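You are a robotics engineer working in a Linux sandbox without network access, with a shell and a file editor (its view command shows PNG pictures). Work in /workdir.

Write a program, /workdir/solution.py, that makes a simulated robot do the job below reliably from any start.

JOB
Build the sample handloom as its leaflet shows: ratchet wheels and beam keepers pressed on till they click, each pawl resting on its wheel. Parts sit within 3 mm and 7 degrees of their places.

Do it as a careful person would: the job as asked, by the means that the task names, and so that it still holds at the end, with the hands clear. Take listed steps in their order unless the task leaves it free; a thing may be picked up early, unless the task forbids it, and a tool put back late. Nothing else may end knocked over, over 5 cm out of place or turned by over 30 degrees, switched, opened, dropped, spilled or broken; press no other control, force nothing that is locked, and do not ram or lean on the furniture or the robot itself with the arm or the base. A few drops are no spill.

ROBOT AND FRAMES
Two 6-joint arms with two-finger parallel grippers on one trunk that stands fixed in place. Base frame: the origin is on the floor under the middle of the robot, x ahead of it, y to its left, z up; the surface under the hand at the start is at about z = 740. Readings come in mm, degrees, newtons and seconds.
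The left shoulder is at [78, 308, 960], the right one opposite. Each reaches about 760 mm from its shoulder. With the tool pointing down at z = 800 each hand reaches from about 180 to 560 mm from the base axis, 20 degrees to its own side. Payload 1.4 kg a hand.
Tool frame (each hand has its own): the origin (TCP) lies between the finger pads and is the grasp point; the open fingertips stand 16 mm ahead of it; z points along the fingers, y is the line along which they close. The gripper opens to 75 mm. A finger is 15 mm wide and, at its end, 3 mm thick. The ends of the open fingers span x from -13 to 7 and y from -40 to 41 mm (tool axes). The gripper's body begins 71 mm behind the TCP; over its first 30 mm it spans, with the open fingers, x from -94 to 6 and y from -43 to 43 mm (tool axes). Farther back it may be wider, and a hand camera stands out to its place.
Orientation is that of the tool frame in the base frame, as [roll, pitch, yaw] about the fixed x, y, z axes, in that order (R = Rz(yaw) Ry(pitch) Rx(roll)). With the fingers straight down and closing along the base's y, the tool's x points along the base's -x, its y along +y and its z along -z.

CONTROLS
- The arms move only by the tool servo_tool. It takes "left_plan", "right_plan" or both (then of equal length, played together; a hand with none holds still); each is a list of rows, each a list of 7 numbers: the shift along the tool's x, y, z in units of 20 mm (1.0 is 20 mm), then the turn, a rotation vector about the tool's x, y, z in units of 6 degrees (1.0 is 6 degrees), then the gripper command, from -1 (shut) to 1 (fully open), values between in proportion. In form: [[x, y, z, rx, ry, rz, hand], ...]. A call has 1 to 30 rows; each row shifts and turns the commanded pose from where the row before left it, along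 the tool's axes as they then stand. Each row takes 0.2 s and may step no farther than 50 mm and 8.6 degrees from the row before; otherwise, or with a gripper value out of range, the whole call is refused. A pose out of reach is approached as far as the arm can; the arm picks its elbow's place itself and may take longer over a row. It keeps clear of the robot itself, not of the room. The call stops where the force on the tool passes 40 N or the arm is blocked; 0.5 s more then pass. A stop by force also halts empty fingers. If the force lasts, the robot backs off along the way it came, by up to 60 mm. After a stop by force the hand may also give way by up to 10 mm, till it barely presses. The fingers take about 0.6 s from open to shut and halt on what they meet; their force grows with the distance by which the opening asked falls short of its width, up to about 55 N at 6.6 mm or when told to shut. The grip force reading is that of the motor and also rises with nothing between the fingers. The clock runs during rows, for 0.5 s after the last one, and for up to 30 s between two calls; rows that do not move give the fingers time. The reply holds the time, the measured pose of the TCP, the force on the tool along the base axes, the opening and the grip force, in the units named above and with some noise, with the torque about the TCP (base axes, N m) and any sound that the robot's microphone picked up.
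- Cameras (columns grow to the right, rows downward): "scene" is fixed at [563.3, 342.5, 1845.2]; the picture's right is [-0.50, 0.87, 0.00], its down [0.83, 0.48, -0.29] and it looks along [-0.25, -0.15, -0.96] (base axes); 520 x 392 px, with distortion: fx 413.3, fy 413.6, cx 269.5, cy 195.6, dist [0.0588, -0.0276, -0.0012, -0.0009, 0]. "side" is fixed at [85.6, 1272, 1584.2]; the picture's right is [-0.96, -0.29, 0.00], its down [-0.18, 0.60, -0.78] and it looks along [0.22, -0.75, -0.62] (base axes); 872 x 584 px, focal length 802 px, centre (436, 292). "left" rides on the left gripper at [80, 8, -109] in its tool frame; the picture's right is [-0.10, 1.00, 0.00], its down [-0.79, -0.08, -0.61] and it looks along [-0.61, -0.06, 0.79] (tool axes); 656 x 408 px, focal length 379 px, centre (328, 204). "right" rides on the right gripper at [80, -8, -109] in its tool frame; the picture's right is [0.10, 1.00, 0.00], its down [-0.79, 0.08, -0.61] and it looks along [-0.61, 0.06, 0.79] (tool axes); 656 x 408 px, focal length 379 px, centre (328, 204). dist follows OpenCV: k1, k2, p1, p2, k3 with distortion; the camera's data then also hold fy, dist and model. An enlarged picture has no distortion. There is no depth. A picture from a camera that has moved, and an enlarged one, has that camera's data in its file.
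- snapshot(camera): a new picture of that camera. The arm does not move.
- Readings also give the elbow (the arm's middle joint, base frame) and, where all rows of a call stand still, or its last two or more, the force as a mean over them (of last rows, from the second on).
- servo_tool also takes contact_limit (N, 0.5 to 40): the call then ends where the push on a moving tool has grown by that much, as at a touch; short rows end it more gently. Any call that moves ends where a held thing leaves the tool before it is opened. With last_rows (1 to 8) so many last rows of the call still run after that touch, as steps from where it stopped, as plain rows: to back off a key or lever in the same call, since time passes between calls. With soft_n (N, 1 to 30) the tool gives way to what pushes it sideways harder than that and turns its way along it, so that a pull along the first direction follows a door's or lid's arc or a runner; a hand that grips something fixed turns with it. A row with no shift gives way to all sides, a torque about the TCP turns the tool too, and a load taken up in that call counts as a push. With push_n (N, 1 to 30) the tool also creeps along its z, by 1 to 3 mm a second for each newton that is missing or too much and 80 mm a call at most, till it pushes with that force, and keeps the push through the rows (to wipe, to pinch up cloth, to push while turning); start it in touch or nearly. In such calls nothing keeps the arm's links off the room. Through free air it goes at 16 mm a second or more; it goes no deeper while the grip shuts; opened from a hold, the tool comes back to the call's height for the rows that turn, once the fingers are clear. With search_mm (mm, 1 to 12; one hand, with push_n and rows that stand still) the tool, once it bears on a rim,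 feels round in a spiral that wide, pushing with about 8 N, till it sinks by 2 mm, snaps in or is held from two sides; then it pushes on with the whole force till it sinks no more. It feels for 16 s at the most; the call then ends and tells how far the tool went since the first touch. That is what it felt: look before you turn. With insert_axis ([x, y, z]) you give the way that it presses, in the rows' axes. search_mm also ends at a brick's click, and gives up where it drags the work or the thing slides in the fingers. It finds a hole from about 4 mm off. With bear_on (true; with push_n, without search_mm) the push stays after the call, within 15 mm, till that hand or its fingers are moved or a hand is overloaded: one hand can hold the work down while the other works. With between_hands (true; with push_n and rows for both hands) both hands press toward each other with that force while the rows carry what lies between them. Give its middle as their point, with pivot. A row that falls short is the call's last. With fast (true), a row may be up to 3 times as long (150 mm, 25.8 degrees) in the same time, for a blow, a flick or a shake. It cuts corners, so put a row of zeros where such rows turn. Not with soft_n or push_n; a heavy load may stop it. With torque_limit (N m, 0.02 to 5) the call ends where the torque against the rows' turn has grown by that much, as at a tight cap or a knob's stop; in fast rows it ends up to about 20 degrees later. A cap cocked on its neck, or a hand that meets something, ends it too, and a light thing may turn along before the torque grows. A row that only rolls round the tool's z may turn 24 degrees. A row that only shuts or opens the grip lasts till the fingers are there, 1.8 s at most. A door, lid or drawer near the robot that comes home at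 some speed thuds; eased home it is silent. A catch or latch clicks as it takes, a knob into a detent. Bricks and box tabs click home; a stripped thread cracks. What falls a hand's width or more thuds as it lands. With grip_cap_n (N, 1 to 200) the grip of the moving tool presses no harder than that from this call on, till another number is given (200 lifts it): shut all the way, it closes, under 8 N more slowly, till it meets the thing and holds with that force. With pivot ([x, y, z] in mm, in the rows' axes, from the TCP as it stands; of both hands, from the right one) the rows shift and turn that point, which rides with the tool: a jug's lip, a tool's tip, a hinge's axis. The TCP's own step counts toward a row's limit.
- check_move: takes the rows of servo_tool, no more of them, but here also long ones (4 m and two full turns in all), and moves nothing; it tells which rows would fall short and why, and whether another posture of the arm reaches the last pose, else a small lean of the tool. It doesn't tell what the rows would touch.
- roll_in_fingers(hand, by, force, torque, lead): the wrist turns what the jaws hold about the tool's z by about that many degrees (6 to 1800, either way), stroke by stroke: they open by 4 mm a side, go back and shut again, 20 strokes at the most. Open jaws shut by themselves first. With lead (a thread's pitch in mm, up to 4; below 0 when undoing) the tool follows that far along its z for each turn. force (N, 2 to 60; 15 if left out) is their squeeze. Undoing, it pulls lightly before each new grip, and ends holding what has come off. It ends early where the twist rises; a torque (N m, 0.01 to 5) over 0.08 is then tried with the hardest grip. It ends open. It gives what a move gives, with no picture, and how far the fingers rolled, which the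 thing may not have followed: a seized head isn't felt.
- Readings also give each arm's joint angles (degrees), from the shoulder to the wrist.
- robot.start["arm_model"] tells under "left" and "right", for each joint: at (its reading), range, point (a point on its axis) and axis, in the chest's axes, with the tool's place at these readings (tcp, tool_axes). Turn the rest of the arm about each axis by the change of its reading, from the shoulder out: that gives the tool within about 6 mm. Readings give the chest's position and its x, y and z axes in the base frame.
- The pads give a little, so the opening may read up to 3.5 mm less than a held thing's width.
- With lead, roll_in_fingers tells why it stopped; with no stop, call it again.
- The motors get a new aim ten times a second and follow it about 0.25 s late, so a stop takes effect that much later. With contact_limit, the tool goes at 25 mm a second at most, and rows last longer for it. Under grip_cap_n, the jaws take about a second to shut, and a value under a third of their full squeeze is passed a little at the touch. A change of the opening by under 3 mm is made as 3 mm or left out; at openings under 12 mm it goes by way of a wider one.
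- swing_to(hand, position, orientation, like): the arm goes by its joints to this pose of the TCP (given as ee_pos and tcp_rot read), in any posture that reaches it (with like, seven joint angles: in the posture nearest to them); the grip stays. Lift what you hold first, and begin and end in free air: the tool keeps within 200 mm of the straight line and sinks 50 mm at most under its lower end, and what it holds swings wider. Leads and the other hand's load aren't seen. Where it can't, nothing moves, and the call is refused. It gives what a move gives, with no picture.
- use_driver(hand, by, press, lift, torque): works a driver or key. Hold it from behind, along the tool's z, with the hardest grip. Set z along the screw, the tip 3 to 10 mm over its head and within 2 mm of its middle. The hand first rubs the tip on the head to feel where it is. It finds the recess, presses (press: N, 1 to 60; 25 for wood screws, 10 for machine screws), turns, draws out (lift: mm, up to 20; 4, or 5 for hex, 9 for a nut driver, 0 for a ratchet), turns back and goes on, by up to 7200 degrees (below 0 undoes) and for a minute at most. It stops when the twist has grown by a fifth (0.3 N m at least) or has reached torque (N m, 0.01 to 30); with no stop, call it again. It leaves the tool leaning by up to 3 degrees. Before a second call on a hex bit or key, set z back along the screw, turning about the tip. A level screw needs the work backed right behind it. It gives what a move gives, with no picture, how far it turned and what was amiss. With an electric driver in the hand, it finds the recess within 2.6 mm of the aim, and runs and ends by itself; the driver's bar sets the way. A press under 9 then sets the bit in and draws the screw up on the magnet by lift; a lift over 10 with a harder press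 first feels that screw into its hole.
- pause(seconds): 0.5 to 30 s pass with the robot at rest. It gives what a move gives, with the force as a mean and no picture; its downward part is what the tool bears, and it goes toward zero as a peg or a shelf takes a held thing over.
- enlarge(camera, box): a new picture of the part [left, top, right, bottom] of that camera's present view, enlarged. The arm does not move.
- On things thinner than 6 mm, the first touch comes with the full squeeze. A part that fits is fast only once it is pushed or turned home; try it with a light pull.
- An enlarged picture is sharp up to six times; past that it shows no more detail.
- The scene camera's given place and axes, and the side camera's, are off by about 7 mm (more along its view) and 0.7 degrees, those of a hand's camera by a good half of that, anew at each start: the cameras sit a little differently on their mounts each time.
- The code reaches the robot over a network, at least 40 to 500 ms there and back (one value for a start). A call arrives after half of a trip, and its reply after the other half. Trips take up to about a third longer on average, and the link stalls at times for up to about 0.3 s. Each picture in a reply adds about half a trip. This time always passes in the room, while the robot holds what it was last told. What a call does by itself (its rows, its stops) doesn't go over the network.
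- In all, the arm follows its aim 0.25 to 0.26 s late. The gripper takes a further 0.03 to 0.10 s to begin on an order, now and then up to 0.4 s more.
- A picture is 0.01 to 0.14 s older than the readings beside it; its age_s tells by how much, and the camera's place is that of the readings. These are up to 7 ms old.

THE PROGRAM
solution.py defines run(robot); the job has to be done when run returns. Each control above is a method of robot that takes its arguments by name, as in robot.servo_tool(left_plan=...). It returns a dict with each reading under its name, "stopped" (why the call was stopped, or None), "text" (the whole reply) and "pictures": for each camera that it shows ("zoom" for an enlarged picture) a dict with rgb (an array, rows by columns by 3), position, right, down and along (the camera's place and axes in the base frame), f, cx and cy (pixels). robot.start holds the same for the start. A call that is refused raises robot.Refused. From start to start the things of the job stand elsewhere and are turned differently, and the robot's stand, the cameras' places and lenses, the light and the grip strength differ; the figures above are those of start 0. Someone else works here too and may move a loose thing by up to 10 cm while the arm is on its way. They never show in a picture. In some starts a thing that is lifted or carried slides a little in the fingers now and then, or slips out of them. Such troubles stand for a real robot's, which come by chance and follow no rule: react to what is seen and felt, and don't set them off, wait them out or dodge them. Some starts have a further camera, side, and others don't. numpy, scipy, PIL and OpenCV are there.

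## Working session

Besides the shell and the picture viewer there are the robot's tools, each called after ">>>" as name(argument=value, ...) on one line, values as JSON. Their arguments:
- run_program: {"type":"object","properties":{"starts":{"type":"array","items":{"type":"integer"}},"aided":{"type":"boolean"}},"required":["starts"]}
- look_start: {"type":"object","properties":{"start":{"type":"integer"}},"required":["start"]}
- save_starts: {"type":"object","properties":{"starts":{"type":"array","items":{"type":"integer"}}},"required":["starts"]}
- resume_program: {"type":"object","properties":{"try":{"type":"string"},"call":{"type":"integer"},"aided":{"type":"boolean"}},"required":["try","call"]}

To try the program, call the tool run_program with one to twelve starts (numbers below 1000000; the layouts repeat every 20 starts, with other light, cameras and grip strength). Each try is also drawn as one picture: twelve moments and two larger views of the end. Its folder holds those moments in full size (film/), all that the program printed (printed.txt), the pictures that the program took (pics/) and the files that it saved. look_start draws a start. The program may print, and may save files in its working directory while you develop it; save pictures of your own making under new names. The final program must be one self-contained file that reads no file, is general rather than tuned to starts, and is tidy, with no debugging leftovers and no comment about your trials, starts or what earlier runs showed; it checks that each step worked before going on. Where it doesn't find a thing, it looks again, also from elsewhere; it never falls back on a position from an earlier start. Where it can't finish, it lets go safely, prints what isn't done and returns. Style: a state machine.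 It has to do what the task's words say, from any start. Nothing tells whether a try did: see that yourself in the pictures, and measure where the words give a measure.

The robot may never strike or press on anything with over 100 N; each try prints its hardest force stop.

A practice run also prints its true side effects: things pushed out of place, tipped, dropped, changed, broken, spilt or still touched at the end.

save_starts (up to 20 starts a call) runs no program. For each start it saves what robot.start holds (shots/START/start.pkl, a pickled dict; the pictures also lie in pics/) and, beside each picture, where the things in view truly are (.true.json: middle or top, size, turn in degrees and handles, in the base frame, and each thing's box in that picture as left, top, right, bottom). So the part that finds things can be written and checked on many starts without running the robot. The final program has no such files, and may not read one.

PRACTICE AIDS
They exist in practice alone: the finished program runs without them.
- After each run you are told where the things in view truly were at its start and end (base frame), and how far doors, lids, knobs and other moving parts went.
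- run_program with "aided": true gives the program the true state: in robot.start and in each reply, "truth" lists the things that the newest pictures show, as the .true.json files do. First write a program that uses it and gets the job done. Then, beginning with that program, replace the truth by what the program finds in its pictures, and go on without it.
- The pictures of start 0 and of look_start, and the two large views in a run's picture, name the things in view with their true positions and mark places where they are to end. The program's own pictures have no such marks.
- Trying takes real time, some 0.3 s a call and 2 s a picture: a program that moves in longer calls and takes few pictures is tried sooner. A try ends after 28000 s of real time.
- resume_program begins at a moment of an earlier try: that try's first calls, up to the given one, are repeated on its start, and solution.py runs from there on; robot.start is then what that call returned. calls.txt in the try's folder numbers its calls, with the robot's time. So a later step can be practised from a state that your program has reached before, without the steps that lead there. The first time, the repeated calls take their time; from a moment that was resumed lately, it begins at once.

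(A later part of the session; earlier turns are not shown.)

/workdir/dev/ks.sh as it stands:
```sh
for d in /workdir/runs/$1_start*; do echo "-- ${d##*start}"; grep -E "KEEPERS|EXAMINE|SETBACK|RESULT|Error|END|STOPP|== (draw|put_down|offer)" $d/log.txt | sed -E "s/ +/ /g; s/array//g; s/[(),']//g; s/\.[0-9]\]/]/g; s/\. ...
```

>>> run_program(starts=[120,121,123,124,125,126,129,130,131,133,135,137])

```text
start 120: the program ran to its end; ended at 740 s after 571 calls; force stops 0; side effects: none; picture: runs/053_start120/film.png
truly, at the start (base frame, mm): loom base middle [345.0, 172.0, 751.0], turned -89.0 degrees; pinned loom side middle [328.0, 560.0, 801.0], turned 3.0 degrees; cross rail middle [330.0, 512.0, 771.0], turned 3.0 degrees; cloth beam middle [358.0, -59.0, 772.0], turned -93.0 degrees; pawl middle [380.0, -223.0, 751.0], turned -3.0 degrees; heddle post middle [215.0, 397.0, 804.0], turned -87.0 degrees; plain loom side middle [325.0, 614.0, 801.0], turned 3.0 degrees; cross rail middle [333.0, 470.0, 771.0], turned 3.0 degrees; warp beam middle [355.0, -123.0, 772.0], turned -93.0 degrees; pawl middle [458.0, -227.0, 751.0], turned -3.0 degrees; heddle post middle [459.0, 411.0, 804.0], turned -87.0 degrees; heddle middle [335.0, 428.0, 794.0], turned 3.0 degrees; sample shuttle middle [352.0, -171.0, 755.0], turned -93.0 degrees; beam keeper middle [201.0, -278.0, 760.0], turned 171.0 degrees; beam keeper middle [312.0, -267.0, 764.0], turned -3.0 degrees; beam keeper middle [356.0, -289.0, 765.0], turned -3.0 degrees
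truly, at the end (base frame, mm): loom base middle [345.0, 172.0, 751.0], turned -89.0 degrees; pinned loom side middle [251.0, 171.0, 800.0], turned -89.0 degrees; cross rail middle [343.0, 301.0, 814.0], turned 1.0 degrees; cloth beam middle [358.0, -59.0, 772.0], turned -93.0 degrees; pawl middle [380.0, -223.0, 751.0], turned -3.0 degrees; heddle post middle [409.0, 174.0, 800.0], turned -89.0 degrees; plain loom side middle [431.0, 175.0, 800.0], turned -89.0 degrees; cross rail middle [349.0, 45.0, 814.0], turned 1.0 degrees; warp beam middle [355.0, -123.0, 772.0], turned -93.0 degrees; pawl middle [458.0, -227.0, 751.0], turned -3.0 degrees; heddle post middle [281.0, 171.0, 800.0], turned 92.0 degrees; heddle middle [335.0, 428.0, 794.0], turned 3.0 degrees; sample shuttle middle [352.0, -171.0, 755.0], turned -93.0 degrees; beam keeper middle [201.0, -278.0, 760.0], turned 171.0 degrees; beam keeper middle [312.0, -267.0, 764.0], turned -3.0 degrees; beam keeper middle [356.0, -289.0, 765.0], turned -3.0 degrees
Setback: injected.

start 121: the program ran to its end; ended at 1115 s after 729 calls; force stops 0; side effects: none; picture: runs/053_start121/film.png
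truly, at the start (base frame, mm): loom base middle [432.0, 161.0, 751.0], turned -87.0 degrees; pinned loom side middle [383.0, 554.0, 801.0], turned -3.0 degrees; cross rail middle [380.0, 506.0, 771.0], turned -3.0 degrees; cloth beam middle [366.0, -73.0, 772.0], turned -85.0 degrees; pawl middle [410.0, -232.0, 751.0], turned 5.0 degrees; heddle post middle [253.0, 405.0, 804.0], turned -93.0 degrees; plain loom side middle [386.0, 608.0, 801.0], turned -3.0 degrees; cross rail middle [378.0, 464.0, 771.0], turned -3.0 degrees; warp beam middle [371.0, -137.0, 772.0], turned -85.0 degrees; pawl middle [488.0, -226.0, 751.0], turned 5.0 degrees; heddle post middle [496.0, 392.0, 804.0], turned -93.0 degrees; heddle middle [376.0, 422.0, 794.0], turned -3.0 degrees; sample shuttle middle [375.0, -185.0, 755.0], turned -85.0 degrees; beam keeper middle [278.0, -292.0, 764.0], turned 5.0 degrees; beam keeper middle [348.0, -286.0, 764.0], turned 5.0 degrees; beam keeper middle [528.0, -278.0, 760.0], turned 84.0 degrees
truly, at the end (base frame, mm): loom base middle [432.0, 161.0, 751.0], turned -87.0 degrees; pinned loom side middle [337.0, 156.0, 800.0], turned -87.0 degrees; cross rail middle [425.0, 289.0, 814.0], turned 3.0 degrees; cloth beam middle [366.0, -73.0, 772.0], turned -85.0 degrees; pawl middle [410.0, -232.0, 751.0], turned 5.0 degrees; heddle post middle [495.0, 164.0, 800.0], turned -86.0 degrees; plain loom side middle [516.0, 166.0, 800.0], turned -87.0 degrees; cross rail middle [438.0, 33.0, 814.0], turned 3.0 degrees; warp beam middle [371.0, -137.0, 772.0], turned -85.0 degrees; pawl middle [488.0, -226.0, 751.0], turned 5.0 degrees; heddle post middle [368.0, 157.0, 800.0], turned 92.0 degrees; heddle middle [376.0, 422.0, 794.0], turned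 -3.0 degrees; sample shuttle middle [375.0, -185.0, 755.0], turned -85.0 degrees; beam keeper middle [278.0, -292.0, 764.0], turned 5.0 degrees; beam keeper middle [348.0, -286.0, 764.0], turned 5.0 degrees; beam keeper middle [528.0, -278.0, 760.0], turned 84.0 degrees
Setback: injected.
Setback: injected.
Setback: injected.
Setback: injected.
Setback: injected.

start 123: the program ran to its end; ended at 1433 s after 918 calls; force stops 0; side effects: none; picture: runs/053_start123/film.png
truly, at the start (base frame, mm): loom base middle [343.0, 245.0, 751.0], turned -175.0 degrees; pinned loom side middle [336.0, 660.0, 801.0], turned -9.0 degrees; cross rail middle [328.0, 612.0, 771.0], turned -9.0 degrees; cloth beam middle [375.0, 45.0, 772.0], turned -98.0 degrees; pawl middle [384.0, -120.0, 751.0], turned -8.0 degrees; heddle post middle [190.0, 526.0, 804.0], turned -99.0 degrees; plain loom side middle [345.0, 713.0, 801.0], turned -9.0 degrees; cross rail middle [321.0, 571.0, 771.0], turned -9.0 degrees; warp beam middle [367.0, -18.0, 772.0], turned -98.0 degrees; pawl middle [462.0, -130.0, 751.0], turned -8.0 degrees; heddle post middle [431.0, 486.0, 804.0], turned -99.0 degrees; heddle middle [314.0, 530.0, 794.0], turned -9.0 degrees; sample shuttle middle [360.0, -66.0, 755.0], turned -98.0 degrees; beam keeper middle [243.0, -149.0, 764.0], turned -8.0 degrees; beam keeper middle [313.0, -158.0, 764.0], turned -8.0 degrees; beam keeper middle [382.0, -168.0, 764.0], turned -8.0 degrees
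truly, at the end (base frame, mm): loom base middle [368.0, 353.0, 751.0], turned 175.0 degrees; pinned loom side middle [359.0, 258.0, 800.0], turned -5.0 degrees; cross rail middle [240.0, 365.0, 814.0], turned -95.0 degrees; cloth beam middle [375.0, 45.0, 772.0], turned -98.0 degrees; pawl middle [384.0, -120.0, 751.0], turned -8.0 degrees; heddle post middle [374.0, 417.0, 800.0], turned -5.0 degrees; plain loom side middle [375.0, 438.0, 800.0], turned -5.0 degrees; cross rail middle [495.0, 342.0, 814.0], turned 85.0 degrees; warp beam middle [367.0, -18.0, 772.0], turned -98.0 degrees; pawl middle [462.0, -130.0, 751.0], turned -8.0 degrees; heddle post middle [362.0, 289.0, 800.0], turned 175.0 degrees; heddle middle [317.0, 534.0, 794.0], turned -8.0 degrees; sample shuttle middle [360.0, -66.0, 755.0], turned -98.0 degrees; beam keeper middle [243.0, -149.0, 764.0], turned -8.0 degrees; beam keeper middle [313.0, -158.0, 764.0], turned -8.0 degrees; beam keeper middle [382.0, -168.0, 764.0], turned -8.0 degrees
Setback: injected.
Setback: the left arm was stopped: stopped in row 6 (left hand): the held thing left the tool; the commanded pose is now the measured one.
Setback: the post is not where it was.
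Setback: injected.

start 124: the program ran to its end; ended at 858 s after 560 calls; force stops 0; side effects: none; picture: runs/053_start124/film.png
truly, at the start (base frame, mm): loom base middle [420.0, 212.0, 751.0], turned -89.0 degrees; pinned loom side middle [393.0, 600.0, 801.0], turned -5.0 degrees; cross rail middle [389.0, 552.0, 771.0], turned -5.0 degrees; cloth beam middle [389.0, -33.0, 772.0], turned -88.0 degrees; pawl middle [427.0, -194.0, 751.0], turned 2.0 degrees; heddle post middle [259.0, 454.0, 804.0], turned -95.0 degrees; plain loom side middle [397.0, 653.0, 801.0], turned -5.0 degrees; cross rail middle [386.0, 510.0, 771.0], turned -5.0 degrees; warp beam middle [392.0, -97.0, 772.0], turned -88.0 degrees; pawl middle [505.0, -190.0, 751.0], turned 2.0 degrees; heddle post middle [502.0, 434.0, 804.0], turned -95.0 degrees; heddle middle [382.0, 468.0, 794.0], turned -5.0 degrees; sample shuttle middle [393.0, -145.0, 755.0], turned -88.0 degrees; beam keeper middle [293.0, -247.0, 764.0], turned 2.0 degrees; beam keeper middle [363.0, -244.0, 764.0], turned 2.0 degrees; beam keeper middle [433.0, -241.0, 764.0], turned 2.0 degrees
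truly, at the end (base frame, mm): loom base middle [413.0, 208.0, 751.0], turned -85.0 degrees; pinned loom side middle [318.0, 200.0, 800.0], turned -85.0 degrees; cross rail middle [402.0, 335.0, 814.0], turned 5.0 degrees; cloth beam middle [389.0, -33.0, 772.0], turned -88.0 degrees; pawl middle [427.0, -194.0, 751.0], turned 2.0 degrees; heddle post middle [476.0, 212.0, 800.0], turned -85.0 degrees; plain loom side middle [498.0, 215.0, 800.0], turned -85.0 degrees; cross rail middle [423.0, 80.0, 814.0], turned 5.0 degrees; warp beam middle [392.0, -97.0, 772.0], turned -88.0 degrees; pawl middle [505.0, -190.0, 751.0], turned 2.0 degrees; heddle post middle [349.0, 202.0, 800.0], turned 95.0 degrees; heddle middle [382.0, 468.0, 794.0], turned -5.0 degrees; sample shuttle middle [393.0, -145.0, 755.0], turned -88.0 degrees; beam keeper middle [293.0, -247.0, 764.0], turned 2.0 degrees; beam keeper middle [363.0, -244.0, 764.0], turned 2.0 degrees; beam keeper middle [433.0, -241.0, 764.0], turned 2.0 degrees
Setback: injected.
Setback: the right arm was stopped: stopped in row 1 (right hand): the arm was blocked; the commanded pose is now the measured one.

start 125: the program ran to its end; ended at 958 s after 632 calls; force stops 0; side effects: none; picture: runs/053_start125/film.png
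truly, at the start (base frame, mm): loom base middle [482.0, 307.0, 751.0], turned -89.0 degrees; pinned loom side middle [438.0, 687.0, 801.0], turned 2.0 degrees; cross rail middle [440.0, 639.0, 771.0], turned 2.0 degrees; cloth beam middle [423.0, 69.0, 772.0], turned -92.0 degrees; pawl middle [447.0, -94.0, 751.0], turned -2.0 degrees; heddle post middle [322.0, 527.0, 804.0], turned -88.0 degrees; plain loom side middle [436.0, 741.0, 801.0], turned 2.0 degrees; cross rail middle [441.0, 597.0, 771.0], turned 2.0 degrees; warp beam middle [421.0, 5.0, 772.0], turned -92.0 degrees; pawl middle [525.0, -96.0, 751.0], turned -2.0 degrees; heddle post middle [565.0, 535.0, 804.0], turned -88.0 degrees; heddle middle [443.0, 555.0, 794.0], turned 2.0 degrees; sample shuttle middle [418.0, -42.0, 755.0], turned -92.0 degrees; beam keeper middle [310.0, -137.0, 764.0], turned -2.0 degrees; beam keeper middle [380.0, -139.0, 764.0], turned -2.0 degrees; beam keeper middle [450.0, -142.0, 764.0], turned -2.0 degrees
truly, at the end (base frame, mm): loom base middle [388.0, 305.0, 751.0], turned -90.0 degrees; pinned loom side middle [293.0, 305.0, 800.0], turned -90.0 degrees; cross rail middle [388.0, 433.0, 814.0], turned 0.0 degrees; cloth beam middle [423.0, 69.0, 772.0], turned -92.0 degrees; pawl middle [447.0, -94.0, 751.0], turned -2.0 degrees; heddle post middle [452.0, 305.0, 800.0], turned -90.0 degrees; plain loom side middle [473.0, 305.0, 800.0], turned -90.0 degrees; cross rail middle [389.0, 177.0, 814.0], turned 0.0 degrees; warp beam middle [421.0, 5.0, 772.0], turned -92.0 degrees; pawl middle [525.0, -96.0, 751.0], turned -2.0 degrees; heddle post middle [324.0, 304.0, 800.0], turned 90.0 degrees; heddle middle [443.0, 555.0, 794.0], turned 2.0 degrees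; sample shuttle middle [418.0, -42.0, 755.0], turned -92.0 degrees; beam keeper middle [310.0, -137.0, 764.0], turned -2.0 degrees; beam keeper middle [380.0, -139.0, 764.0], turned -2.0 degrees; beam keeper middle [450.0, -142.0, 764.0], turned -2.0 degrees
Setback: injected.

start 126: the program ran to its end; ended at 778 s after 517 calls; force stops 0; side effects: sampler rail1 is still touched; picture: runs/053_start126/film.png
truly, at the start (base frame, mm): loom base middle [402.0, 313.0, 751.0], turned -90.0 degrees; pinned loom side middle [317.0, 692.0, 801.0], turned 3.0 degrees; cross rail middle [319.0, 644.0, 771.0], turned 3.0 degrees; cloth beam middle [362.0, 82.0, 772.0], turned -94.0 degrees; pawl middle [382.0, -82.0, 751.0], turned -4.0 degrees; heddle post middle [203.0, 531.0, 804.0], turned -87.0 degrees; plain loom side middle [315.0, 746.0, 801.0], turned 3.0 degrees; cross rail middle [321.0, 602.0, 771.0], turned 3.0 degrees; warp beam middle [357.0, 18.0, 772.0], turned -94.0 degrees; pawl middle [459.0, -87.0, 751.0], turned -4.0 degrees; heddle post middle [446.0, 542.0, 804.0], turned -87.0 degrees; heddle middle [323.0, 560.0, 794.0], turned 3.0 degrees; sample shuttle middle [354.0, -30.0, 755.0], turned -94.0 degrees; beam keeper middle [243.0, -121.0, 764.0], turned -4.0 degrees; beam keeper middle [219.0, 67.0, 753.0], turned 165.0 degrees; beam keeper middle [383.0, -130.0, 764.0], turned -4.0 degrees
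truly, at the end (base frame, mm): loom base middle [402.0, 313.0, 751.0], turned -90.0 degrees; pinned loom side middle [307.0, 313.0, 800.0], turned -90.0 degrees; cross rail middle [403.0, 441.0, 814.0], turned 0.0 degrees; cloth beam middle [362.0, 82.0, 772.0], turned -94.0 degrees; pawl middle [382.0, -82.0, 751.0], turned -4.0 degrees; heddle post middle [466.0, 312.0, 800.0], turned -90.0 degrees; plain loom side middle [488.0, 312.0, 800.0], turned -90.0 degrees; cross rail middle [255.0, -117.0, 1039.0], turned 13.0 degrees; warp beam middle [357.0, 18.0, 772.0], turned -94.0 degrees; pawl middle [459.0, -87.0, 751.0], turned -4.0 degrees; heddle post middle [338.0, 313.0, 800.0], turned 90.0 degrees; heddle middle [324.0, 556.0, 794.0], turned 3.0 degrees; sample shuttle middle [354.0, -30.0, 755.0], turned -94.0 degrees; beam keeper middle [243.0, -121.0, 764.0], turned -4.0 degrees; beam keeper middle [219.0, 67.0, 753.0], turned 165.0 degrees; beam keeper middle [383.0, -130.0, 764.0], turned -4.0 degrees
Setback: injected.
Setback: out of reach.
Setback: out of reach.
Setback: out of reach.
Setback: out of reach.
Setback: out of reach.
Setback: out of reach.

start 129: the program ran to its end; ended at 1637 s after 836 calls; force stops 0; side effects: none; picture: runs/053_start129/film.png
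truly, at the start (base frame, mm): loom base middle [421.0, 214.0, 751.0], turned -86.0 degrees; pinned loom side middle [387.0, 605.0, 801.0], turned -3.0 degrees; cross rail middle [385.0, 557.0, 771.0], turned -3.0 degrees; cloth beam middle [421.0, -21.0, 772.0], turned -90.0 degrees; pawl middle [452.0, -183.0, 751.0], turned 0.0 degrees; heddle post middle [258.0, 454.0, 804.0], turned -93.0 degrees; plain loom side middle [389.0, 659.0, 801.0], turned -3.0 degrees; cross rail middle [383.0, 515.0, 771.0], turned -3.0 degrees; warp beam middle [421.0, -85.0, 772.0], turned -90.0 degrees; pawl middle [530.0, -183.0, 751.0], turned 0.0 degrees; heddle post middle [502.0, 443.0, 804.0], turned -93.0 degrees; heddle middle [381.0, 473.0, 794.0], turned -3.0 degrees; sample shuttle middle [421.0, -133.0, 755.0], turned -90.0 degrees; beam keeper middle [316.0, -232.0, 764.0], turned 0.0 degrees; beam keeper middle [287.0, -86.0, 753.0], turned -46.0 degrees; beam keeper middle [456.0, -231.0, 764.0], turned 0.0 degrees
truly, at the end (base frame, mm): loom base middle [421.0, 214.0, 751.0], turned -86.0 degrees; pinned loom side middle [326.0, 208.0, 800.0], turned -86.0 degrees; cross rail middle [412.0, 342.0, 814.0], turned 4.0 degrees; cloth beam middle [421.0, -21.0, 772.0], turned -90.0 degrees; pawl middle [452.0, -183.0, 751.0], turned 0.0 degrees; heddle post middle [485.0, 219.0, 800.0], turned -86.0 degrees; plain loom side middle [506.0, 220.0, 800.0], turned -86.0 degrees; cross rail middle [430.0, 87.0, 814.0], turned 4.0 degrees; warp beam middle [421.0, -85.0, 772.0], turned -90.0 degrees; pawl middle [530.0, -183.0, 751.0], turned 0.0 degrees; heddle post middle [358.0, 210.0, 800.0], turned 94.0 degrees; heddle middle [381.0, 473.0, 794.0], turned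 -3.0 degrees; sample shuttle middle [421.0, -133.0, 755.0], turned -90.0 degrees; beam keeper middle [316.0, -232.0, 764.0], turned 0.0 degrees; beam keeper middle [287.0, -86.0, 753.0], turned -46.0 degrees; beam keeper middle [456.0, -231.0, 764.0], turned 0.0 degrees
Setback: injected.
Setback: the plain side is not to be found.
Setback: injected.
Setback: injected.

start 130: the program ran to its end; ended at 2073 s after 1054 calls; force stops 0; side effects: none; picture: runs/053_start130/film.png
truly, at the start (base frame, mm): loom base middle [343.0, 262.0, 751.0], turned -90.0 degrees; pinned loom side middle [368.0, 643.0, 801.0], turned 0.0 degrees; cross rail middle [368.0, 595.0, 771.0], turned 0.0 degrees; cloth beam middle [353.0, 31.0, 772.0], turned -93.0 degrees; pawl middle [374.0, -133.0, 751.0], turned -3.0 degrees; heddle post middle [245.0, 488.0, 804.0], turned -90.0 degrees; plain loom side middle [368.0, 697.0, 801.0], turned 0.0 degrees; cross rail middle [368.0, 553.0, 771.0], turned 0.0 degrees; warp beam middle [349.0, -33.0, 772.0], turned -93.0 degrees; pawl middle [452.0, -137.0, 751.0], turned -3.0 degrees; heddle post middle [489.0, 487.0, 804.0], turned -90.0 degrees; heddle middle [367.0, 511.0, 794.0], turned 0.0 degrees; sample shuttle middle [346.0, -81.0, 755.0], turned -93.0 degrees; beam keeper middle [236.0, -173.0, 764.0], turned -3.0 degrees; beam keeper middle [306.0, -177.0, 764.0], turned -3.0 degrees; beam keeper middle [375.0, -181.0, 764.0], turned -3.0 degrees
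truly, at the end (base frame, mm): loom base middle [343.0, 262.0, 751.0], turned -90.0 degrees; pinned loom side middle [247.0, 263.0, 800.0], turned -90.0 degrees; cross rail middle [372.0, 579.0, 770.0], turned 0.0 degrees; cloth beam middle [353.0, 31.0, 772.0], turned -93.0 degrees; pawl middle [374.0, -133.0, 751.0], turned -3.0 degrees; heddle post middle [407.0, 262.0, 800.0], turned -90.0 degrees; plain loom side middle [428.0, 261.0, 800.0], turned -90.0 degrees; cross rail middle [367.0, 552.0, 772.0], turned 0.0 degrees; warp beam middle [349.0, -33.0, 772.0], turned -93.0 degrees; pawl middle [452.0, -137.0, 751.0], turned -3.0 degrees; heddle post middle [279.0, 263.0, 800.0], turned 90.0 degrees; heddle middle [367.0, 511.0, 794.0], turned 0.0 degrees; sample shuttle middle [346.0, -81.0, 755.0], turned -93.0 degrees; beam keeper middle [236.0, -173.0, 764.0], turned -3.0 degrees; beam keeper middle [306.0, -177.0, 764.0], turned -3.0 degrees; beam keeper middle [375.0, -181.0, 764.0], turned -3.0 degrees
Setback: injected.
Setback: injected.
Setback: injected.
Setback: injected.
Setback: injected.
Setback: there is no way to bring the rail to its place.
Setback: there is no way to bring the rail to its place.
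Setback: there is no way to bring the rail to its place.
Setback: the fingers missed the rail.
Setback: there is no way to bring the rail to its place.
Setback: the fingers missed the rail.

start 131: the program ran to its end; ended at 1318 s after 701 calls; force stops 0; side effects: none; picture: runs/053_start131/film.png
truly, at the start (base frame, mm): loom base middle [536.0, 208.0, 751.0], turned -88.0 degrees; pinned loom side middle [462.0, 611.0, 801.0], turned 10.0 degrees; cross rail middle [470.0, 564.0, 771.0], turned 10.0 degrees; cloth beam middle [483.0, -12.0, 772.0], turned -90.0 degrees; pawl middle [513.0, -174.0, 751.0], turned 0.0 degrees; heddle post middle [368.0, 437.0, 804.0], turned -80.0 degrees; plain loom side middle [453.0, 665.0, 801.0], turned 10.0 degrees; cross rail middle [477.0, 523.0, 771.0], turned 10.0 degrees; warp beam middle [482.0, -76.0, 772.0], turned -90.0 degrees; pawl middle [591.0, -174.0, 751.0], turned 0.0 degrees; heddle post middle [609.0, 478.0, 804.0], turned -80.0 degrees; heddle middle [484.0, 481.0, 794.0], turned 10.0 degrees; sample shuttle middle [482.0, -124.0, 755.0], turned -90.0 degrees; beam keeper middle [377.0, -222.0, 764.0], turned 0.0 degrees; beam keeper middle [447.0, -222.0, 764.0], turned 0.0 degrees; beam keeper middle [629.0, -237.0, 760.0], turned 93.0 degrees
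truly, at the end (base frame, mm): loom base middle [417.0, 207.0, 751.0], turned -88.0 degrees; pinned loom side middle [323.0, 203.0, 800.0], turned -88.0 degrees; cross rail middle [413.0, 335.0, 814.0], turned 2.0 degrees; cloth beam middle [483.0, -12.0, 772.0], turned -90.0 degrees; pawl middle [513.0, -174.0, 751.0], turned 0.0 degrees; heddle post middle [481.0, 209.0, 800.0], turned -88.0 degrees; plain loom side middle [503.0, 210.0, 800.0], turned -88.0 degrees; cross rail middle [423.0, 79.0, 814.0], turned 2.0 degrees; warp beam middle [482.0, -76.0, 772.0], turned -90.0 degrees; pawl middle [591.0, -174.0, 751.0], turned 0.0 degrees; heddle post middle [354.0, 205.0, 800.0], turned 93.0 degrees; heddle middle [484.0, 481.0, 794.0], turned 10.0 degrees; sample shuttle middle [482.0, -124.0, 755.0], turned -90.0 degrees; beam keeper middle [377.0, -222.0, 764.0], turned 0.0 degrees; beam keeper middle [447.0, -222.0, 764.0], turned 0.0 degrees; beam keeper middle [629.0, -237.0, 760.0], turned 93.0 degrees
Setback: injected.
Setback: injected.

start 133: the program ran to its end; ended at 1822 s after 594 calls; force stops 0; side effects: none; picture: runs/053_start133/film.png
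truly, at the start (base frame, mm): loom base middle [418.0, 177.0, 751.0], turned -88.0 degrees; pinned loom side middle [455.0, 554.0, 801.0], turned 1.0 degrees; cross rail middle [456.0, 506.0, 771.0], turned 1.0 degrees; cloth beam middle [405.0, -57.0, 772.0], turned -88.0 degrees; pawl middle [443.0, -217.0, 751.0], turned 2.0 degrees; heddle post middle [335.0, 397.0, 804.0], turned -89.0 degrees; plain loom side middle [455.0, 608.0, 801.0], turned 1.0 degrees; cross rail middle [456.0, 464.0, 771.0], turned 1.0 degrees; warp beam middle [408.0, -121.0, 772.0], turned -88.0 degrees; pawl middle [520.0, -214.0, 751.0], turned 2.0 degrees; heddle post middle [579.0, 399.0, 804.0], turned -89.0 degrees; heddle middle [457.0, 422.0, 794.0], turned 1.0 degrees; sample shuttle middle [409.0, -169.0, 755.0], turned -88.0 degrees; beam keeper middle [309.0, -271.0, 764.0], turned 2.0 degrees; beam keeper middle [379.0, -268.0, 764.0], turned 2.0 degrees; beam keeper middle [449.0, -265.0, 764.0], turned 2.0 degrees
truly, at the end (base frame, mm): loom base middle [418.0, 177.0, 751.0], turned -88.0 degrees; pinned loom side middle [455.0, 554.0, 801.0], turned 1.0 degrees; cross rail middle [456.0, 506.0, 771.0], turned 1.0 degrees; cloth beam middle [405.0, -57.0, 772.0], turned -88.0 degrees; pawl middle [443.0, -217.0, 751.0], turned 2.0 degrees; heddle post middle [335.0, 397.0, 804.0], turned -89.0 degrees; plain loom side middle [607.0, -200.0, 759.0], turned -4.0 degrees; cross rail middle [456.0, 464.0, 771.0], turned 1.0 degrees; warp beam middle [408.0, -122.0, 772.0], turned -88.0 degrees; pawl middle [520.0, -214.0, 751.0], turned 2.0 degrees; heddle post middle [579.0, 399.0, 804.0], turned -89.0 degrees; heddle middle [457.0, 422.0, 794.0], turned 1.0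 degrees; sample shuttle middle [409.0, -169.0, 755.0], turned -88.0 degrees; beam keeper middle [309.0, -271.0, 764.0], turned 2.0 degrees; beam keeper middle [379.0, -268.0, 764.0], turned 2.0 degrees; beam keeper middle [449.0, -265.0, 764.0], turned 2.0 degrees
Setback: injected.
Setback: the plain side is not where it was.
Setback: the right arm was stopped: stopped in row 14 (right hand): the held thing left the tool; the commanded pose is now the measured one.
Setback: the fingers missed the plain side.
Setback: there is no way to bring the plain side to its place.
Setback: the plain side is not to be found.

start 135: the program ran to its end; ended at 781 s after 521 calls; force stops 0; side effects: none; picture: runs/053_start135/film.png
truly, at the start (base frame, mm): loom base middle [409.0, 261.0, 751.0], turned -93.0 degrees; pinned loom side middle [369.0, 647.0, 801.0], turned -1.0 degrees; cross rail middle [368.0, 599.0, 771.0], turned -1.0 degrees; cloth beam middle [357.0, 28.0, 772.0], turned -86.0 degrees; pawl middle [398.0, -132.0, 751.0], turned 4.0 degrees; heddle post middle [244.0, 494.0, 804.0], turned -91.0 degrees; plain loom side middle [371.0, 701.0, 801.0], turned -1.0 degrees; cross rail middle [367.0, 557.0, 771.0], turned -1.0 degrees; warp beam middle [361.0, -36.0, 772.0], turned -86.0 degrees; pawl middle [476.0, -127.0, 751.0], turned 4.0 degrees; heddle post middle [488.0, 488.0, 804.0], turned -91.0 degrees; heddle middle [366.0, 515.0, 794.0], turned -1.0 degrees; sample shuttle middle [364.0, -84.0, 755.0], turned -86.0 degrees; beam keeper middle [266.0, -189.0, 764.0], turned 4.0 degrees; beam keeper middle [336.0, -184.0, 764.0], turned 4.0 degrees; beam keeper middle [406.0, -180.0, 764.0], turned 4.0 degrees
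truly, at the end (base frame, mm): loom base middle [409.0, 261.0, 751.0], turned -93.0 degrees; pinned loom side middle [314.0, 265.0, 801.0], turned -93.0 degrees; cross rail middle [416.0, 388.0, 814.0], turned -3.0 degrees; cloth beam middle [357.0, 28.0, 772.0], turned -86.0 degrees; pawl middle [398.0, -132.0, 751.0], turned 4.0 degrees; heddle post middle [473.0, 258.0, 800.0], turned -93.0 degrees; plain loom side middle [494.0, 257.0, 800.0], turned -93.0 degrees; cross rail middle [403.0, 133.0, 814.0], turned -3.0 degrees; warp beam middle [361.0, -36.0, 772.0], turned -86.0 degrees; pawl middle [476.0, -127.0, 751.0], turned 4.0 degrees; heddle post middle [345.0, 264.0, 800.0], turned 87.0 degrees; heddle middle [366.0, 515.0, 794.0], turned -1.0 degrees; sample shuttle middle [364.0, -84.0, 755.0], turned -86.0 degrees; beam keeper middle [266.0, -189.0, 764.0], turned 4.0 degrees; beam keeper middle [336.0, -184.0, 764.0], turned 4.0 degrees; beam keeper middle [406.0, -180.0, 764.0], turned 4.0 degrees
Setback: injected.
Setback: injected.

start 137: the program ran to its end; ended at 2518 s after 1250 calls; force stops 0; side effects: none; picture: runs/053_start137/film.png
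truly, at the start (base frame, mm): loom base middle [372.0, 260.0, 751.0], turned -90.0 degrees; pinned loom side middle [358.0, 660.0, 801.0], turned -6.0 degrees; cross rail middle [353.0, 612.0, 771.0], turned -6.0 degrees; cloth beam middle [312.0, 24.0, 772.0], turned -85.0 degrees; pawl middle [356.0, -135.0, 751.0], turned 5.0 degrees; heddle post middle [221.0, 516.0, 804.0], turned -96.0 degrees; plain loom side middle [363.0, 714.0, 801.0], turned -6.0 degrees; cross rail middle [349.0, 570.0, 771.0], turned -6.0 degrees; warp beam middle [317.0, -40.0, 772.0], turned -85.0 degrees; pawl middle [433.0, -128.0, 751.0], turned 5.0 degrees; heddle post middle [464.0, 493.0, 804.0], turned -96.0 degrees; heddle middle [345.0, 528.0, 794.0], turned -6.0 degrees; sample shuttle middle [321.0, -88.0, 755.0], turned -85.0 degrees; beam keeper middle [224.0, -194.0, 764.0], turned 5.0 degrees; beam keeper middle [473.0, -173.0, 760.0], turned 119.0 degrees; beam keeper middle [364.0, -183.0, 764.0], turned 5.0 degrees
truly, at the end (base frame, mm): loom base middle [372.0, 260.0, 751.0], turned -90.0 degrees; pinned loom side middle [467.0, 261.0, 801.0], turned 90.0 degrees; cross rail middle [373.0, 128.0, 833.0], turned 4.0 degrees; cloth beam middle [312.0, 24.0, 772.0], turned -85.0 degrees; pawl middle [356.0, -135.0, 751.0], turned 5.0 degrees; heddle post middle [308.0, 260.0, 800.0], turned 90.0 degrees; plain loom side middle [287.0, 260.0, 800.0], turned 90.0 degrees; cross rail middle [349.0, 570.0, 771.0], turned -6.0 degrees; warp beam middle [317.0, -40.0, 772.0], turned -85.0 degrees; pawl middle [433.0, -128.0, 751.0], turned 5.0 degrees; heddle post middle [436.0, 260.0, 800.0], turned -90.0 degrees; heddle middle [345.0, 528.0, 794.0], turned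 -6.0 degrees; sample shuttle middle [321.0, -88.0, 755.0], turned -85.0 degrees; beam keeper middle [224.0, -194.0, 764.0], turned 5.0 degrees; beam keeper middle [473.0, -173.0, 760.0], turned 119.0 degrees; beam keeper middle [364.0, -183.0, 764.0], turned 5.0 degrees
Setback: injected.
Setback: injected.
Setback: out of reach.
Setback: out of reach.
Setback: the post is not where it was.
Setback: injected.
Setback: the post is not where it was.
Setback: injected.
Setback: the fingers missed the rail.
Setback: the fingers missed the rail.
Setback: the fingers missed the rail.
Setback: the rail is not to be found.
```

```bash
cd /workdir; for s in 126 130 133 137; do echo "=== $s"; grep -E "SETBACK|EXAMINE|PLAN|STOPPED|ATTEMPT|== (put_down|offer|grasp)" runs/053_start$s/log.txt | sed -E "s/array|'|\(|\)//g; s/ +/ /g" | awk '/INJECTED/{f=1} f' | cut -c1-130 | tail -${N:-42}; done
```

```text
=== 126
383 SETBACK INJECTED rail [320.2 610.4 835.8] up [-0. -0. 1.]
386 SETBACK injected
404 EXAMINE 0.24, from, [320.6, 611. , 862.8], to, [293.7, 605.9, 847. ], up, [0.42, -0.9, -0.13]
412 EXAMINE 0.82, from, [325.8, 617.7, 750.5], to, [321.5, 614.6, 769. ], up, [0.0, 1.0, 0.01]
412 PLAN rail inf []
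412 PLAN rail 12.5 [left, pass, right, place]
418 == grasp rail clock 668 real 648
427 PLAN rail 7.8 [left, pass, right, place]
427 == offer rail clock 679 real 655
435 == grasp rail clock 695 real 667
449 == put_down rail clock 712 real 682
450 SETBACK out of reach
463 == put_down rail clock 730 real 699
463 SETBACK out of reach
476 == put_down rail clock 741 real 711
477 SETBACK out of reach
490 == put_down rail clock 754 real 724
490 SETBACK out of reach
503 == put_down rail clock 766 real 740
504 SETBACK out of reach
517 == put_down rail clock 778 real 758
517 SETBACK out of reach
=== 130
685 PLAN rail inf []
685 PLAN rail inf []
685 PLAN rail inf []
685 SETBACK there is no way to bring the rail to its place
701 EXAMINE 0.64, from, [367.5, 607.4, 767.1], to, [367.4, 607.6, 767.2], up, [0.0, 1.0, 0.08]
709 EXAMINE 0.68, from, [368.4, 617. , 750.5], to, [367.5, 607.6, 767.2], up, [0.0, -1.0, 0.09]
717 EXAMINE 0.68, from, [348.8, 574.4, 745.5], to, [367.5, 607.6, 766.4], up, [-0.0, 0.99, 0.11]
743 EXAMINE 0.52, from, [215.2, 613.4, 745.5], to, [213.8, 607.3, 753.6], up, [-0.01, 0.05, 1.0]
751 EXAMINE 0.58, from, [407.8, 460.4, 745.5], to, [375.2, 462.9, 748.6], up, [0.01, 0.33, 0.94]
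759 EXAMINE 0.54, from, [356.8, 42.6, 750.5], to, [361.1, 29. , 744.8], up, [0.0, 0.99, 0.15]
767 EXAMINE 0.70, from, [218.3, 558.3, 745.5], to, [212.8, 569.7, 760.2], up, [0.01, -0.32, 0.95]
804 EXAMINE 0.38, from, [ 99.5, 611.4, 740. ], to, [ 75.8, 549.1, 742.5], up, [0.0, 0.06, 1.0]
812 EXAMINE 0.43, from, [ 60.1, 594. , 745. ], to, [ 84.4, 563.8, 745.8], up, [-0.01, -0.2, 0.98]
820 EXAMINE 0.19, from, [ 96. , 578.3, 740. ], to, [ 99.1, 589.1, 751.7], up, [0.02, -0.16, 0.99]
828 EXAMINE 0.28, from, [ 52.5, 619.1, 745. ], to, [ 56.3, 605.1, 744.3], up, [-0.01, 0.55, 0.84]
828 PLAN rail 0.7 [left, place]
831 == grasp rail clock 1534 real 1688
837 SETBACK the fingers missed the rail
855 EXAMINE 0.59, from, [213.2, 570.7, 760. ], to, [212.6, 600.7, 755.8], up, [-0.01, 0.18, 0.98]
863 EXAMINE 0.68, from, [354. , 575. , 745.5], to, [367.6, 607.5, 766.2], up, [-0.0, 0.99, 0.11]
871 EXAMINE 0.68, from, [353.1, 613.9, 750.5], to, [367.5, 607.6, 766.5], up, [-0.0, 0.99, 0.1]
893 EXAMINE 0.52, from, [216. , 611.5, 745.5], to, [215.9, 615.8, 794. ], up, [0.0, -0.08, -1.0]
901 EXAMINE 0.67, from, [220.1, 540. , 745.5], to, [211.7, 564.8, 747.2], up, [-0.02, -0.08, 1.0]
909 EXAMINE 0.69, from, [386.4, 591.2, 745.5], to, [367.4, 607.3, 766.4], up, [-0.0, 0.99, 0.16]
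917 EXAMINE -0.44, from, [405.9, 460.5, 745.5], to, [398.4, 467.6, 727.7], up, [-0.01, 0.02, 1.0]
952 EXAMINE 0.66, from, [373.8, 614.7, 750.7], to, [367.4, 607.6, 767.2], up, [-0.0, 1.0, 0.08]
960 EXAMINE 0.43, from, [116.4, 746. , 740. ], to, [112.9, 751.3, 741.8], up, [0.01, -0.56, 0.83]
968 EXAMINE 0.23, from, [113., 817., 740.], to, [112.4, 781.3, 738. ], up, [0.0, -0.51, 0.86]
976 EXAMINE 0.42, from, [ 96.2, 794.5, 740. ], to, [ 98.1, 775. , 744.4], up, [-0.0, -0.38, 0.93]
976 PLAN rail inf []
976 PLAN rail inf []
976 PLAN rail inf []
976 PLAN rail inf []
976 SETBACK there is no way to bring the rail to its place
992 EXAMINE 0.56, from, [367.9, 606.4, 766.4], to, [367.5, 607.7, 767.8], up, [0.0, -1.0, 0.06]
1000 EXAMINE 0.59, from, [367.4, 613.9, 750.5], to, [367.5, 607.6, 766.6], up, [-0.0, 1.0, 0.1]
1008 EXAMINE 0.60, from, [336.7, 579.7, 745.5], to, [367.4, 607.5, 766.1], up, [-0.0, 0.99, 0.11]
1034 EXAMINE 0.58, from, [219.8, 580.7, 745.5], to, [212.1, 563.2, 755.9], up, [0.0, 0.33, 0.95]
1042 EXAMINE 0.72, from, [213.6, 605.6, 745.5], to, [213.6, 620.6, 753.8], up, [-0.0, -0.07, 1.0]
1042 PLAN rail 0.1 [left, place]
1045 == grasp rail clock 2062 real 2201
1054 SETBACK the fingers missed the rail
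=== 133
154 EXAMINE 0.58, from, [ 204.8, -186.7, 740. ], to, [ 211.4, -163.8, 847.5], up, [-0.03, 0.03, -1.0]
163 EXAMINE -0.77, from, [285.7, -6.2, 751.5], to, [289.5, -17.6, 749.8], up, [-0.0, 0.97, -0.26]
190 EXAMINE 0.27, from, [ 608. , -250.5, 746. ], to, [ 599.2, -245. , 757.9], up, [-0.09, -1.0, -0.0]
199 EXAMINE -0.04, from, [ 206.4, -216.3, 740. ], to, [ 211.3, -205.4, 863.3], up, [0.05, 0.0, -1.0]
201 EXAMINE 0.00, from, [205.4, 547.8, 740. ], to, [205.4, 547.8, 740. ], up, [0.0, 0.0, 1.0]
209 EXAMINE 0.59, from, [ 203.9, -155.8, 740. ], to, [ 211.2, -145.3, 845.8], up, [-0.03, 0.0, -1.0]
256 EXAMINE 0.31, from, [ 215.7, -313.6, 740. ], to, [ 188.8, -346.6, 854. ], up, [0.0, -0.07, -1.0]
265 EXAMINE 0.19, from, [ 215.1, -335. , 740. ], to, [ 208.6, -367.9, 844.7], up, [-0.03, 0.03, -1.0]
274 EXAMINE 0.31, from, [ 212.2, -281.1, 740. ], to, [ 179.8, -300.2, 850.8], up, [0.17, 0.15, -0.97]
283 EXAMINE 0.18, from, [ 201. , -298.7, 740. ], to, [ 199.4, -262.5, 862.5], up, [0.2, -0.02, -0.98]
283 PLAN plain side inf []
283 PLAN plain side 10.7 [right, pass, left, place]
290 == grasp plain side clock 826 real 1094
296 SETBACK the fingers missed the plain side
314 EXAMINE 0.45, from, [ 213.9, -145.3, 845.8], to, [ 211.2, -128.4, 843.9], up, [-0.03, -0.0, -1.0]
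323 EXAMINE 0.52, from, [ 210.1, -200.3, 740. ], to, [ 208.9, -211.9, 741.1], up, [-0.0, -0.03, 1.0]
332 EXAMINE 0.26, from, [ 196.9, -184.6, 740. ], to, [ 197.4, -206. , 741.1], up, [0.03, 0.01, 1.0]
360 EXAMINE 0.29, from, [ 607.4, -249.1, 746. ], to, [ 599.2, -245. , 757.7], up, [-0.09, -1.0, -0.0]
369 EXAMINE 0.21, from, [ 199.1, -128.3, 740. ], to, [ 197.4, -142.8, 754. ], up, [0.13, 0.02, 0.99]
378 EXAMINE 0.57, from, [ 211.3, -240. , 740. ], to, [ 211.2, -239. , 848.1], up, [-0.03, -0.0, -1.0]
380 EXAMINE 0.00, from, [208.6, 554.6, 740. ], to, [208.6, 554.6, 740. ], up, [0.0, 0.0, 1.0]
423 EXAMINE 0.24, from, [ 198.2, -357.5, 740. ], to, [ 183.4, -377.4, 852.3], up, [0.08, -0.12, -0.99]
432 EXAMINE -0.02, from, [ 182.3, -304.7, 740. ], to, [ 182.9, -277.4, 763.7], up, [-0.19, -0.16, 0.97]
441 EXAMINE 0.35, from, [202.8, -82. , 740. ], to, [198.4, -92.4, 767.6], up, [0.16, 0.01, 0.99]
450 EXAMINE 0.64, from, [ 210.4, -164.5, 746. ], to, [ 203.2, -176.5, 747.6], up, [-0.01, 1.0, -0.02]
450 PLAN plain side inf []
450 PLAN plain side inf []
450 PLAN plain side inf []
450 PLAN plain side inf []
450 SETBACK there is no way to bring the plain side to its place
467 EXAMINE 0.34, from, [ 203.2, -176.5, 747.6], to, [ 202.2, -183.2, 752.1], up, [-0.0, 0.99, -0.11]
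476 EXAMINE 0.53, from, [ 209.9, -130.4, 740. ], to, [ 211.1, -134.1, 844.3], up, [0.02, -0.02, -1.0]
485 EXAMINE 0.43, from, [ 194.6, -163.2, 740. ], to, [ 174.9, -206.7, 844.2], up, [-0.0, 0.27, -0.96]
514 EXAMINE 0.29, from, [ 608.9, -250.7, 746. ], to, [ 599.2, -245.1, 757.8], up, [-0.09, -1.0, -0.0]
516 EXAMINE 0.00, from, [209.1, 579.5, 740. ], to, [209.1, 579.5, 740. ], up, [0.0, 0.0, 1.0]
517 EXAMINE 0.00, from, [208.2, 556.7, 740. ], to, [208.2, 556.7, 740. ], up, [0.0, 0.0, 1.0]
525 EXAMINE 0.47, from, [197.1, -97.5, 740. ], to, [ 196.6, -128.3, 853.6], up, [-0.13, 0.02, -0.99]
567 EXAMINE 0.29, from, [ 598.5, -224.9, 746. ], to, [ 599.2, -245.1, 757.7], up, [-0.09, -1.0, -0.0]
576 EXAMINE 0.32, from, [197.9, 286.9, 740. ], to, [186.5, 386.1, 844.1], up, [-0.01, -0.24, -0.97]
585 EXAMINE 0.11, from, [ 205.2, -214.6, 740. ], to, [ 191.4, -264.4, 865.9], up, [-0.12, 0.0, -0.99]
594 EXAMINE -0.25, from, [ 200.5, -182.6, 740. ], to, [ 198.5, -168.4, 838.3], up, [0.02, 0.01, -1.0]
594 SETBACK the plain side is not to be found
=== 137
779 == grasp rail clock 1360 real 1513
786 SETBACK the fingers missed the rail
804 EXAMINE 0.59, from, [298.3, 470.5, 755.4], to, [296.5, 470. , 762.6], up, [-0.0, -0.32, 0.95]
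812 EXAMINE 0.38, from, [362.6, 469.8, 745.5], to, [333.8, 462.5, 748.7], up, [-0.0, -0.06, 1.0]
820 EXAMINE 0.19, from, [305.2, 513.6, 750.5], to, [327.8, 505.4, 788.4], up, [0.01, 0.99, -0.15]
848 EXAMINE 0.11, from, [380.4, 124.2, 767. ], to, [375.6, 126.8, 772.1], up, [-0.25, 0.93, 0.25]
856 EXAMINE 0.50, from, [395.9, 456.7, 745.5], to, [382.6, 464.2, 799.3], up, [-0.0, 0.17, -0.99]
864 EXAMINE 0.49, from, [362.8, 80.9, 767. ], to, [382.7, 123.7, 758.8], up, [0.09, -0.95, 0.31]
872 EXAMINE 0.42, from, [372.3, 412.1, 762. ], to, [366.7, 368.3, 764. ], up, [-0.0, 0.99, -0.14]
908 EXAMINE 0.42, from, [110. , 767.3, 740. ], to, [ 70.4, 782.1, 744.8], up, [-0.01, -0.99, 0.12]
916 EXAMINE 0.23, from, [107.8, 789.2, 740. ], to, [ 83.2, 785.8, 800.7], up, [-0.19, 0.45, -0.87]
924 EXAMINE -0.90, from, [107.4, 773.4, 745. ], to, [ 66. , 755.2, 745.9], up, [-0.15, 0.99, 0.07]
932 EXAMINE -0.63, from, [ 70.7, 804.9, 745. ], to, [ 68.3, 759.4, 741.3], up, [0.08, -1.0, 0.04]
932 PLAN rail 3.6 [left, place]
935 == grasp rail clock 1736 real 1901
943 SETBACK the fingers missed the rail
962 EXAMINE 0.58, from, [297.8, 473.2, 762.4], to, [290.3, 470.6, 763.7], up, [0.0, 0.32, 0.95]
970 EXAMINE 0.52, from, [361.3, 470.1, 745.5], to, [362.9, 465. , 742.1], up, [-0.01, 0.05, 1.0]
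978 EXAMINE 0.11, from, [315. , 514.6, 750.5], to, [314.9, 508.3, 758.1], up, [-0.12, 0.98, -0.14]
1006 EXAMINE 0.49, from, [396.3, 456.5, 745.5], to, [352.5, 463.6, 747.4], up, [0.01, 0.08, 1.0]
1014 EXAMINE 0.37, from, [396.8, 126. , 767. ], to, [358.1, 82.7, 762. ], up, [0.05, 0.26, 0.96]
1022 EXAMINE 0.35, from, [379.7, 81.5, 767. ], to, [377.8, 88.4, 778.9], up, [-0.01, -0.26, 0.97]
1030 EXAMINE 0.65, from, [374.4, 508.9, 750.5], to, [341.9, 460.3, 757.2], up, [0.01, 0.05, 1.0]
1067 EXAMINE -0.05, from, [107.8, 763.7, 740. ], to, [ 85.2, 731.3, 795.9], up, [0.2, -0.44, -0.87]
1075 EXAMINE 0.22, from, [372.5, 411.7, 762. ], to, [379.8, 368.4, 759. ], up, [-0.0, 1.0, -0.06]
1083 EXAMINE 0.40, from, [107.7, 787.1, 740. ], to, [ 70. , 790.1, 748.7], up, [0.0, -0.99, -0.13]
1091 EXAMINE 0.40, from, [361.2, 81. , 767. ], to, [365.4, 83.7, 764.8], up, [-0.0, 0.27, 0.96]
1091 PLAN rail 0.3 [left, place]
1094 == grasp rail clock 2140 real 2278
1105 SETBACK the fingers missed the rail
1123 EXAMINE 0.56, from, [339.2, 456.7, 757.2], to, [362.6, 459.8, 755. ], up, [0.0, 0.04, 1.0]
1131 EXAMINE 0.54, from, [302. , 475.7, 745.5], to, [273.2, 467.5, 757.9], up, [0.0, 0.03, 1.0]
1139 EXAMINE 0.46, from, [358.5, 470.1, 745.5], to, [344.6, 464.7, 784.8], up, [-0.0, -0.0, -1.0]
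1165 EXAMINE 0.33, from, [400.6, 126.8, 767. ], to, [376.3, 83.7, 762.1], up, [0.06, 0.26, 0.96]
1173 EXAMINE 0.34, from, [315. , 513.4, 750.5], to, [338.3, 505. , 766.1], up, [0.0, 0.94, -0.35]
1181 EXAMINE 0.37, from, [376., 125., 767.], to, [375.4, 83.8, 763. ], up, [0.0, 0.27, 0.96]
1189 EXAMINE 0.34, from, [294.2, 51.6, 745.5], to, [316.9, 32.6, 747.8], up, [-0.01, 0.51, 0.86]
1226 EXAMINE 0.05, from, [114. , 733.2, 740. ], to, [100.3, 770.9, 767.8], up, [0.28, 0.43, 0.86]
1234 EXAMINE 0.27, from, [ 99.4, 598.5, 740. ], to, [ 58. , 636.2, 810.9], up, [0.25, -0.22, -0.94]
1242 EXAMINE 0.23, from, [ 71.3, 581.9, 745. ], to, [ 45.8, 598.1, 764.7], up, [-0.14, 0.84, 0.53]
1250 EXAMINE 0.11, from, [112.3, 754.5, 740. ], to, [ 91.6, 741.7, 783. ], up, [0.36, 0.43, 0.83]
1250 SETBACK the rail is not to be found
```

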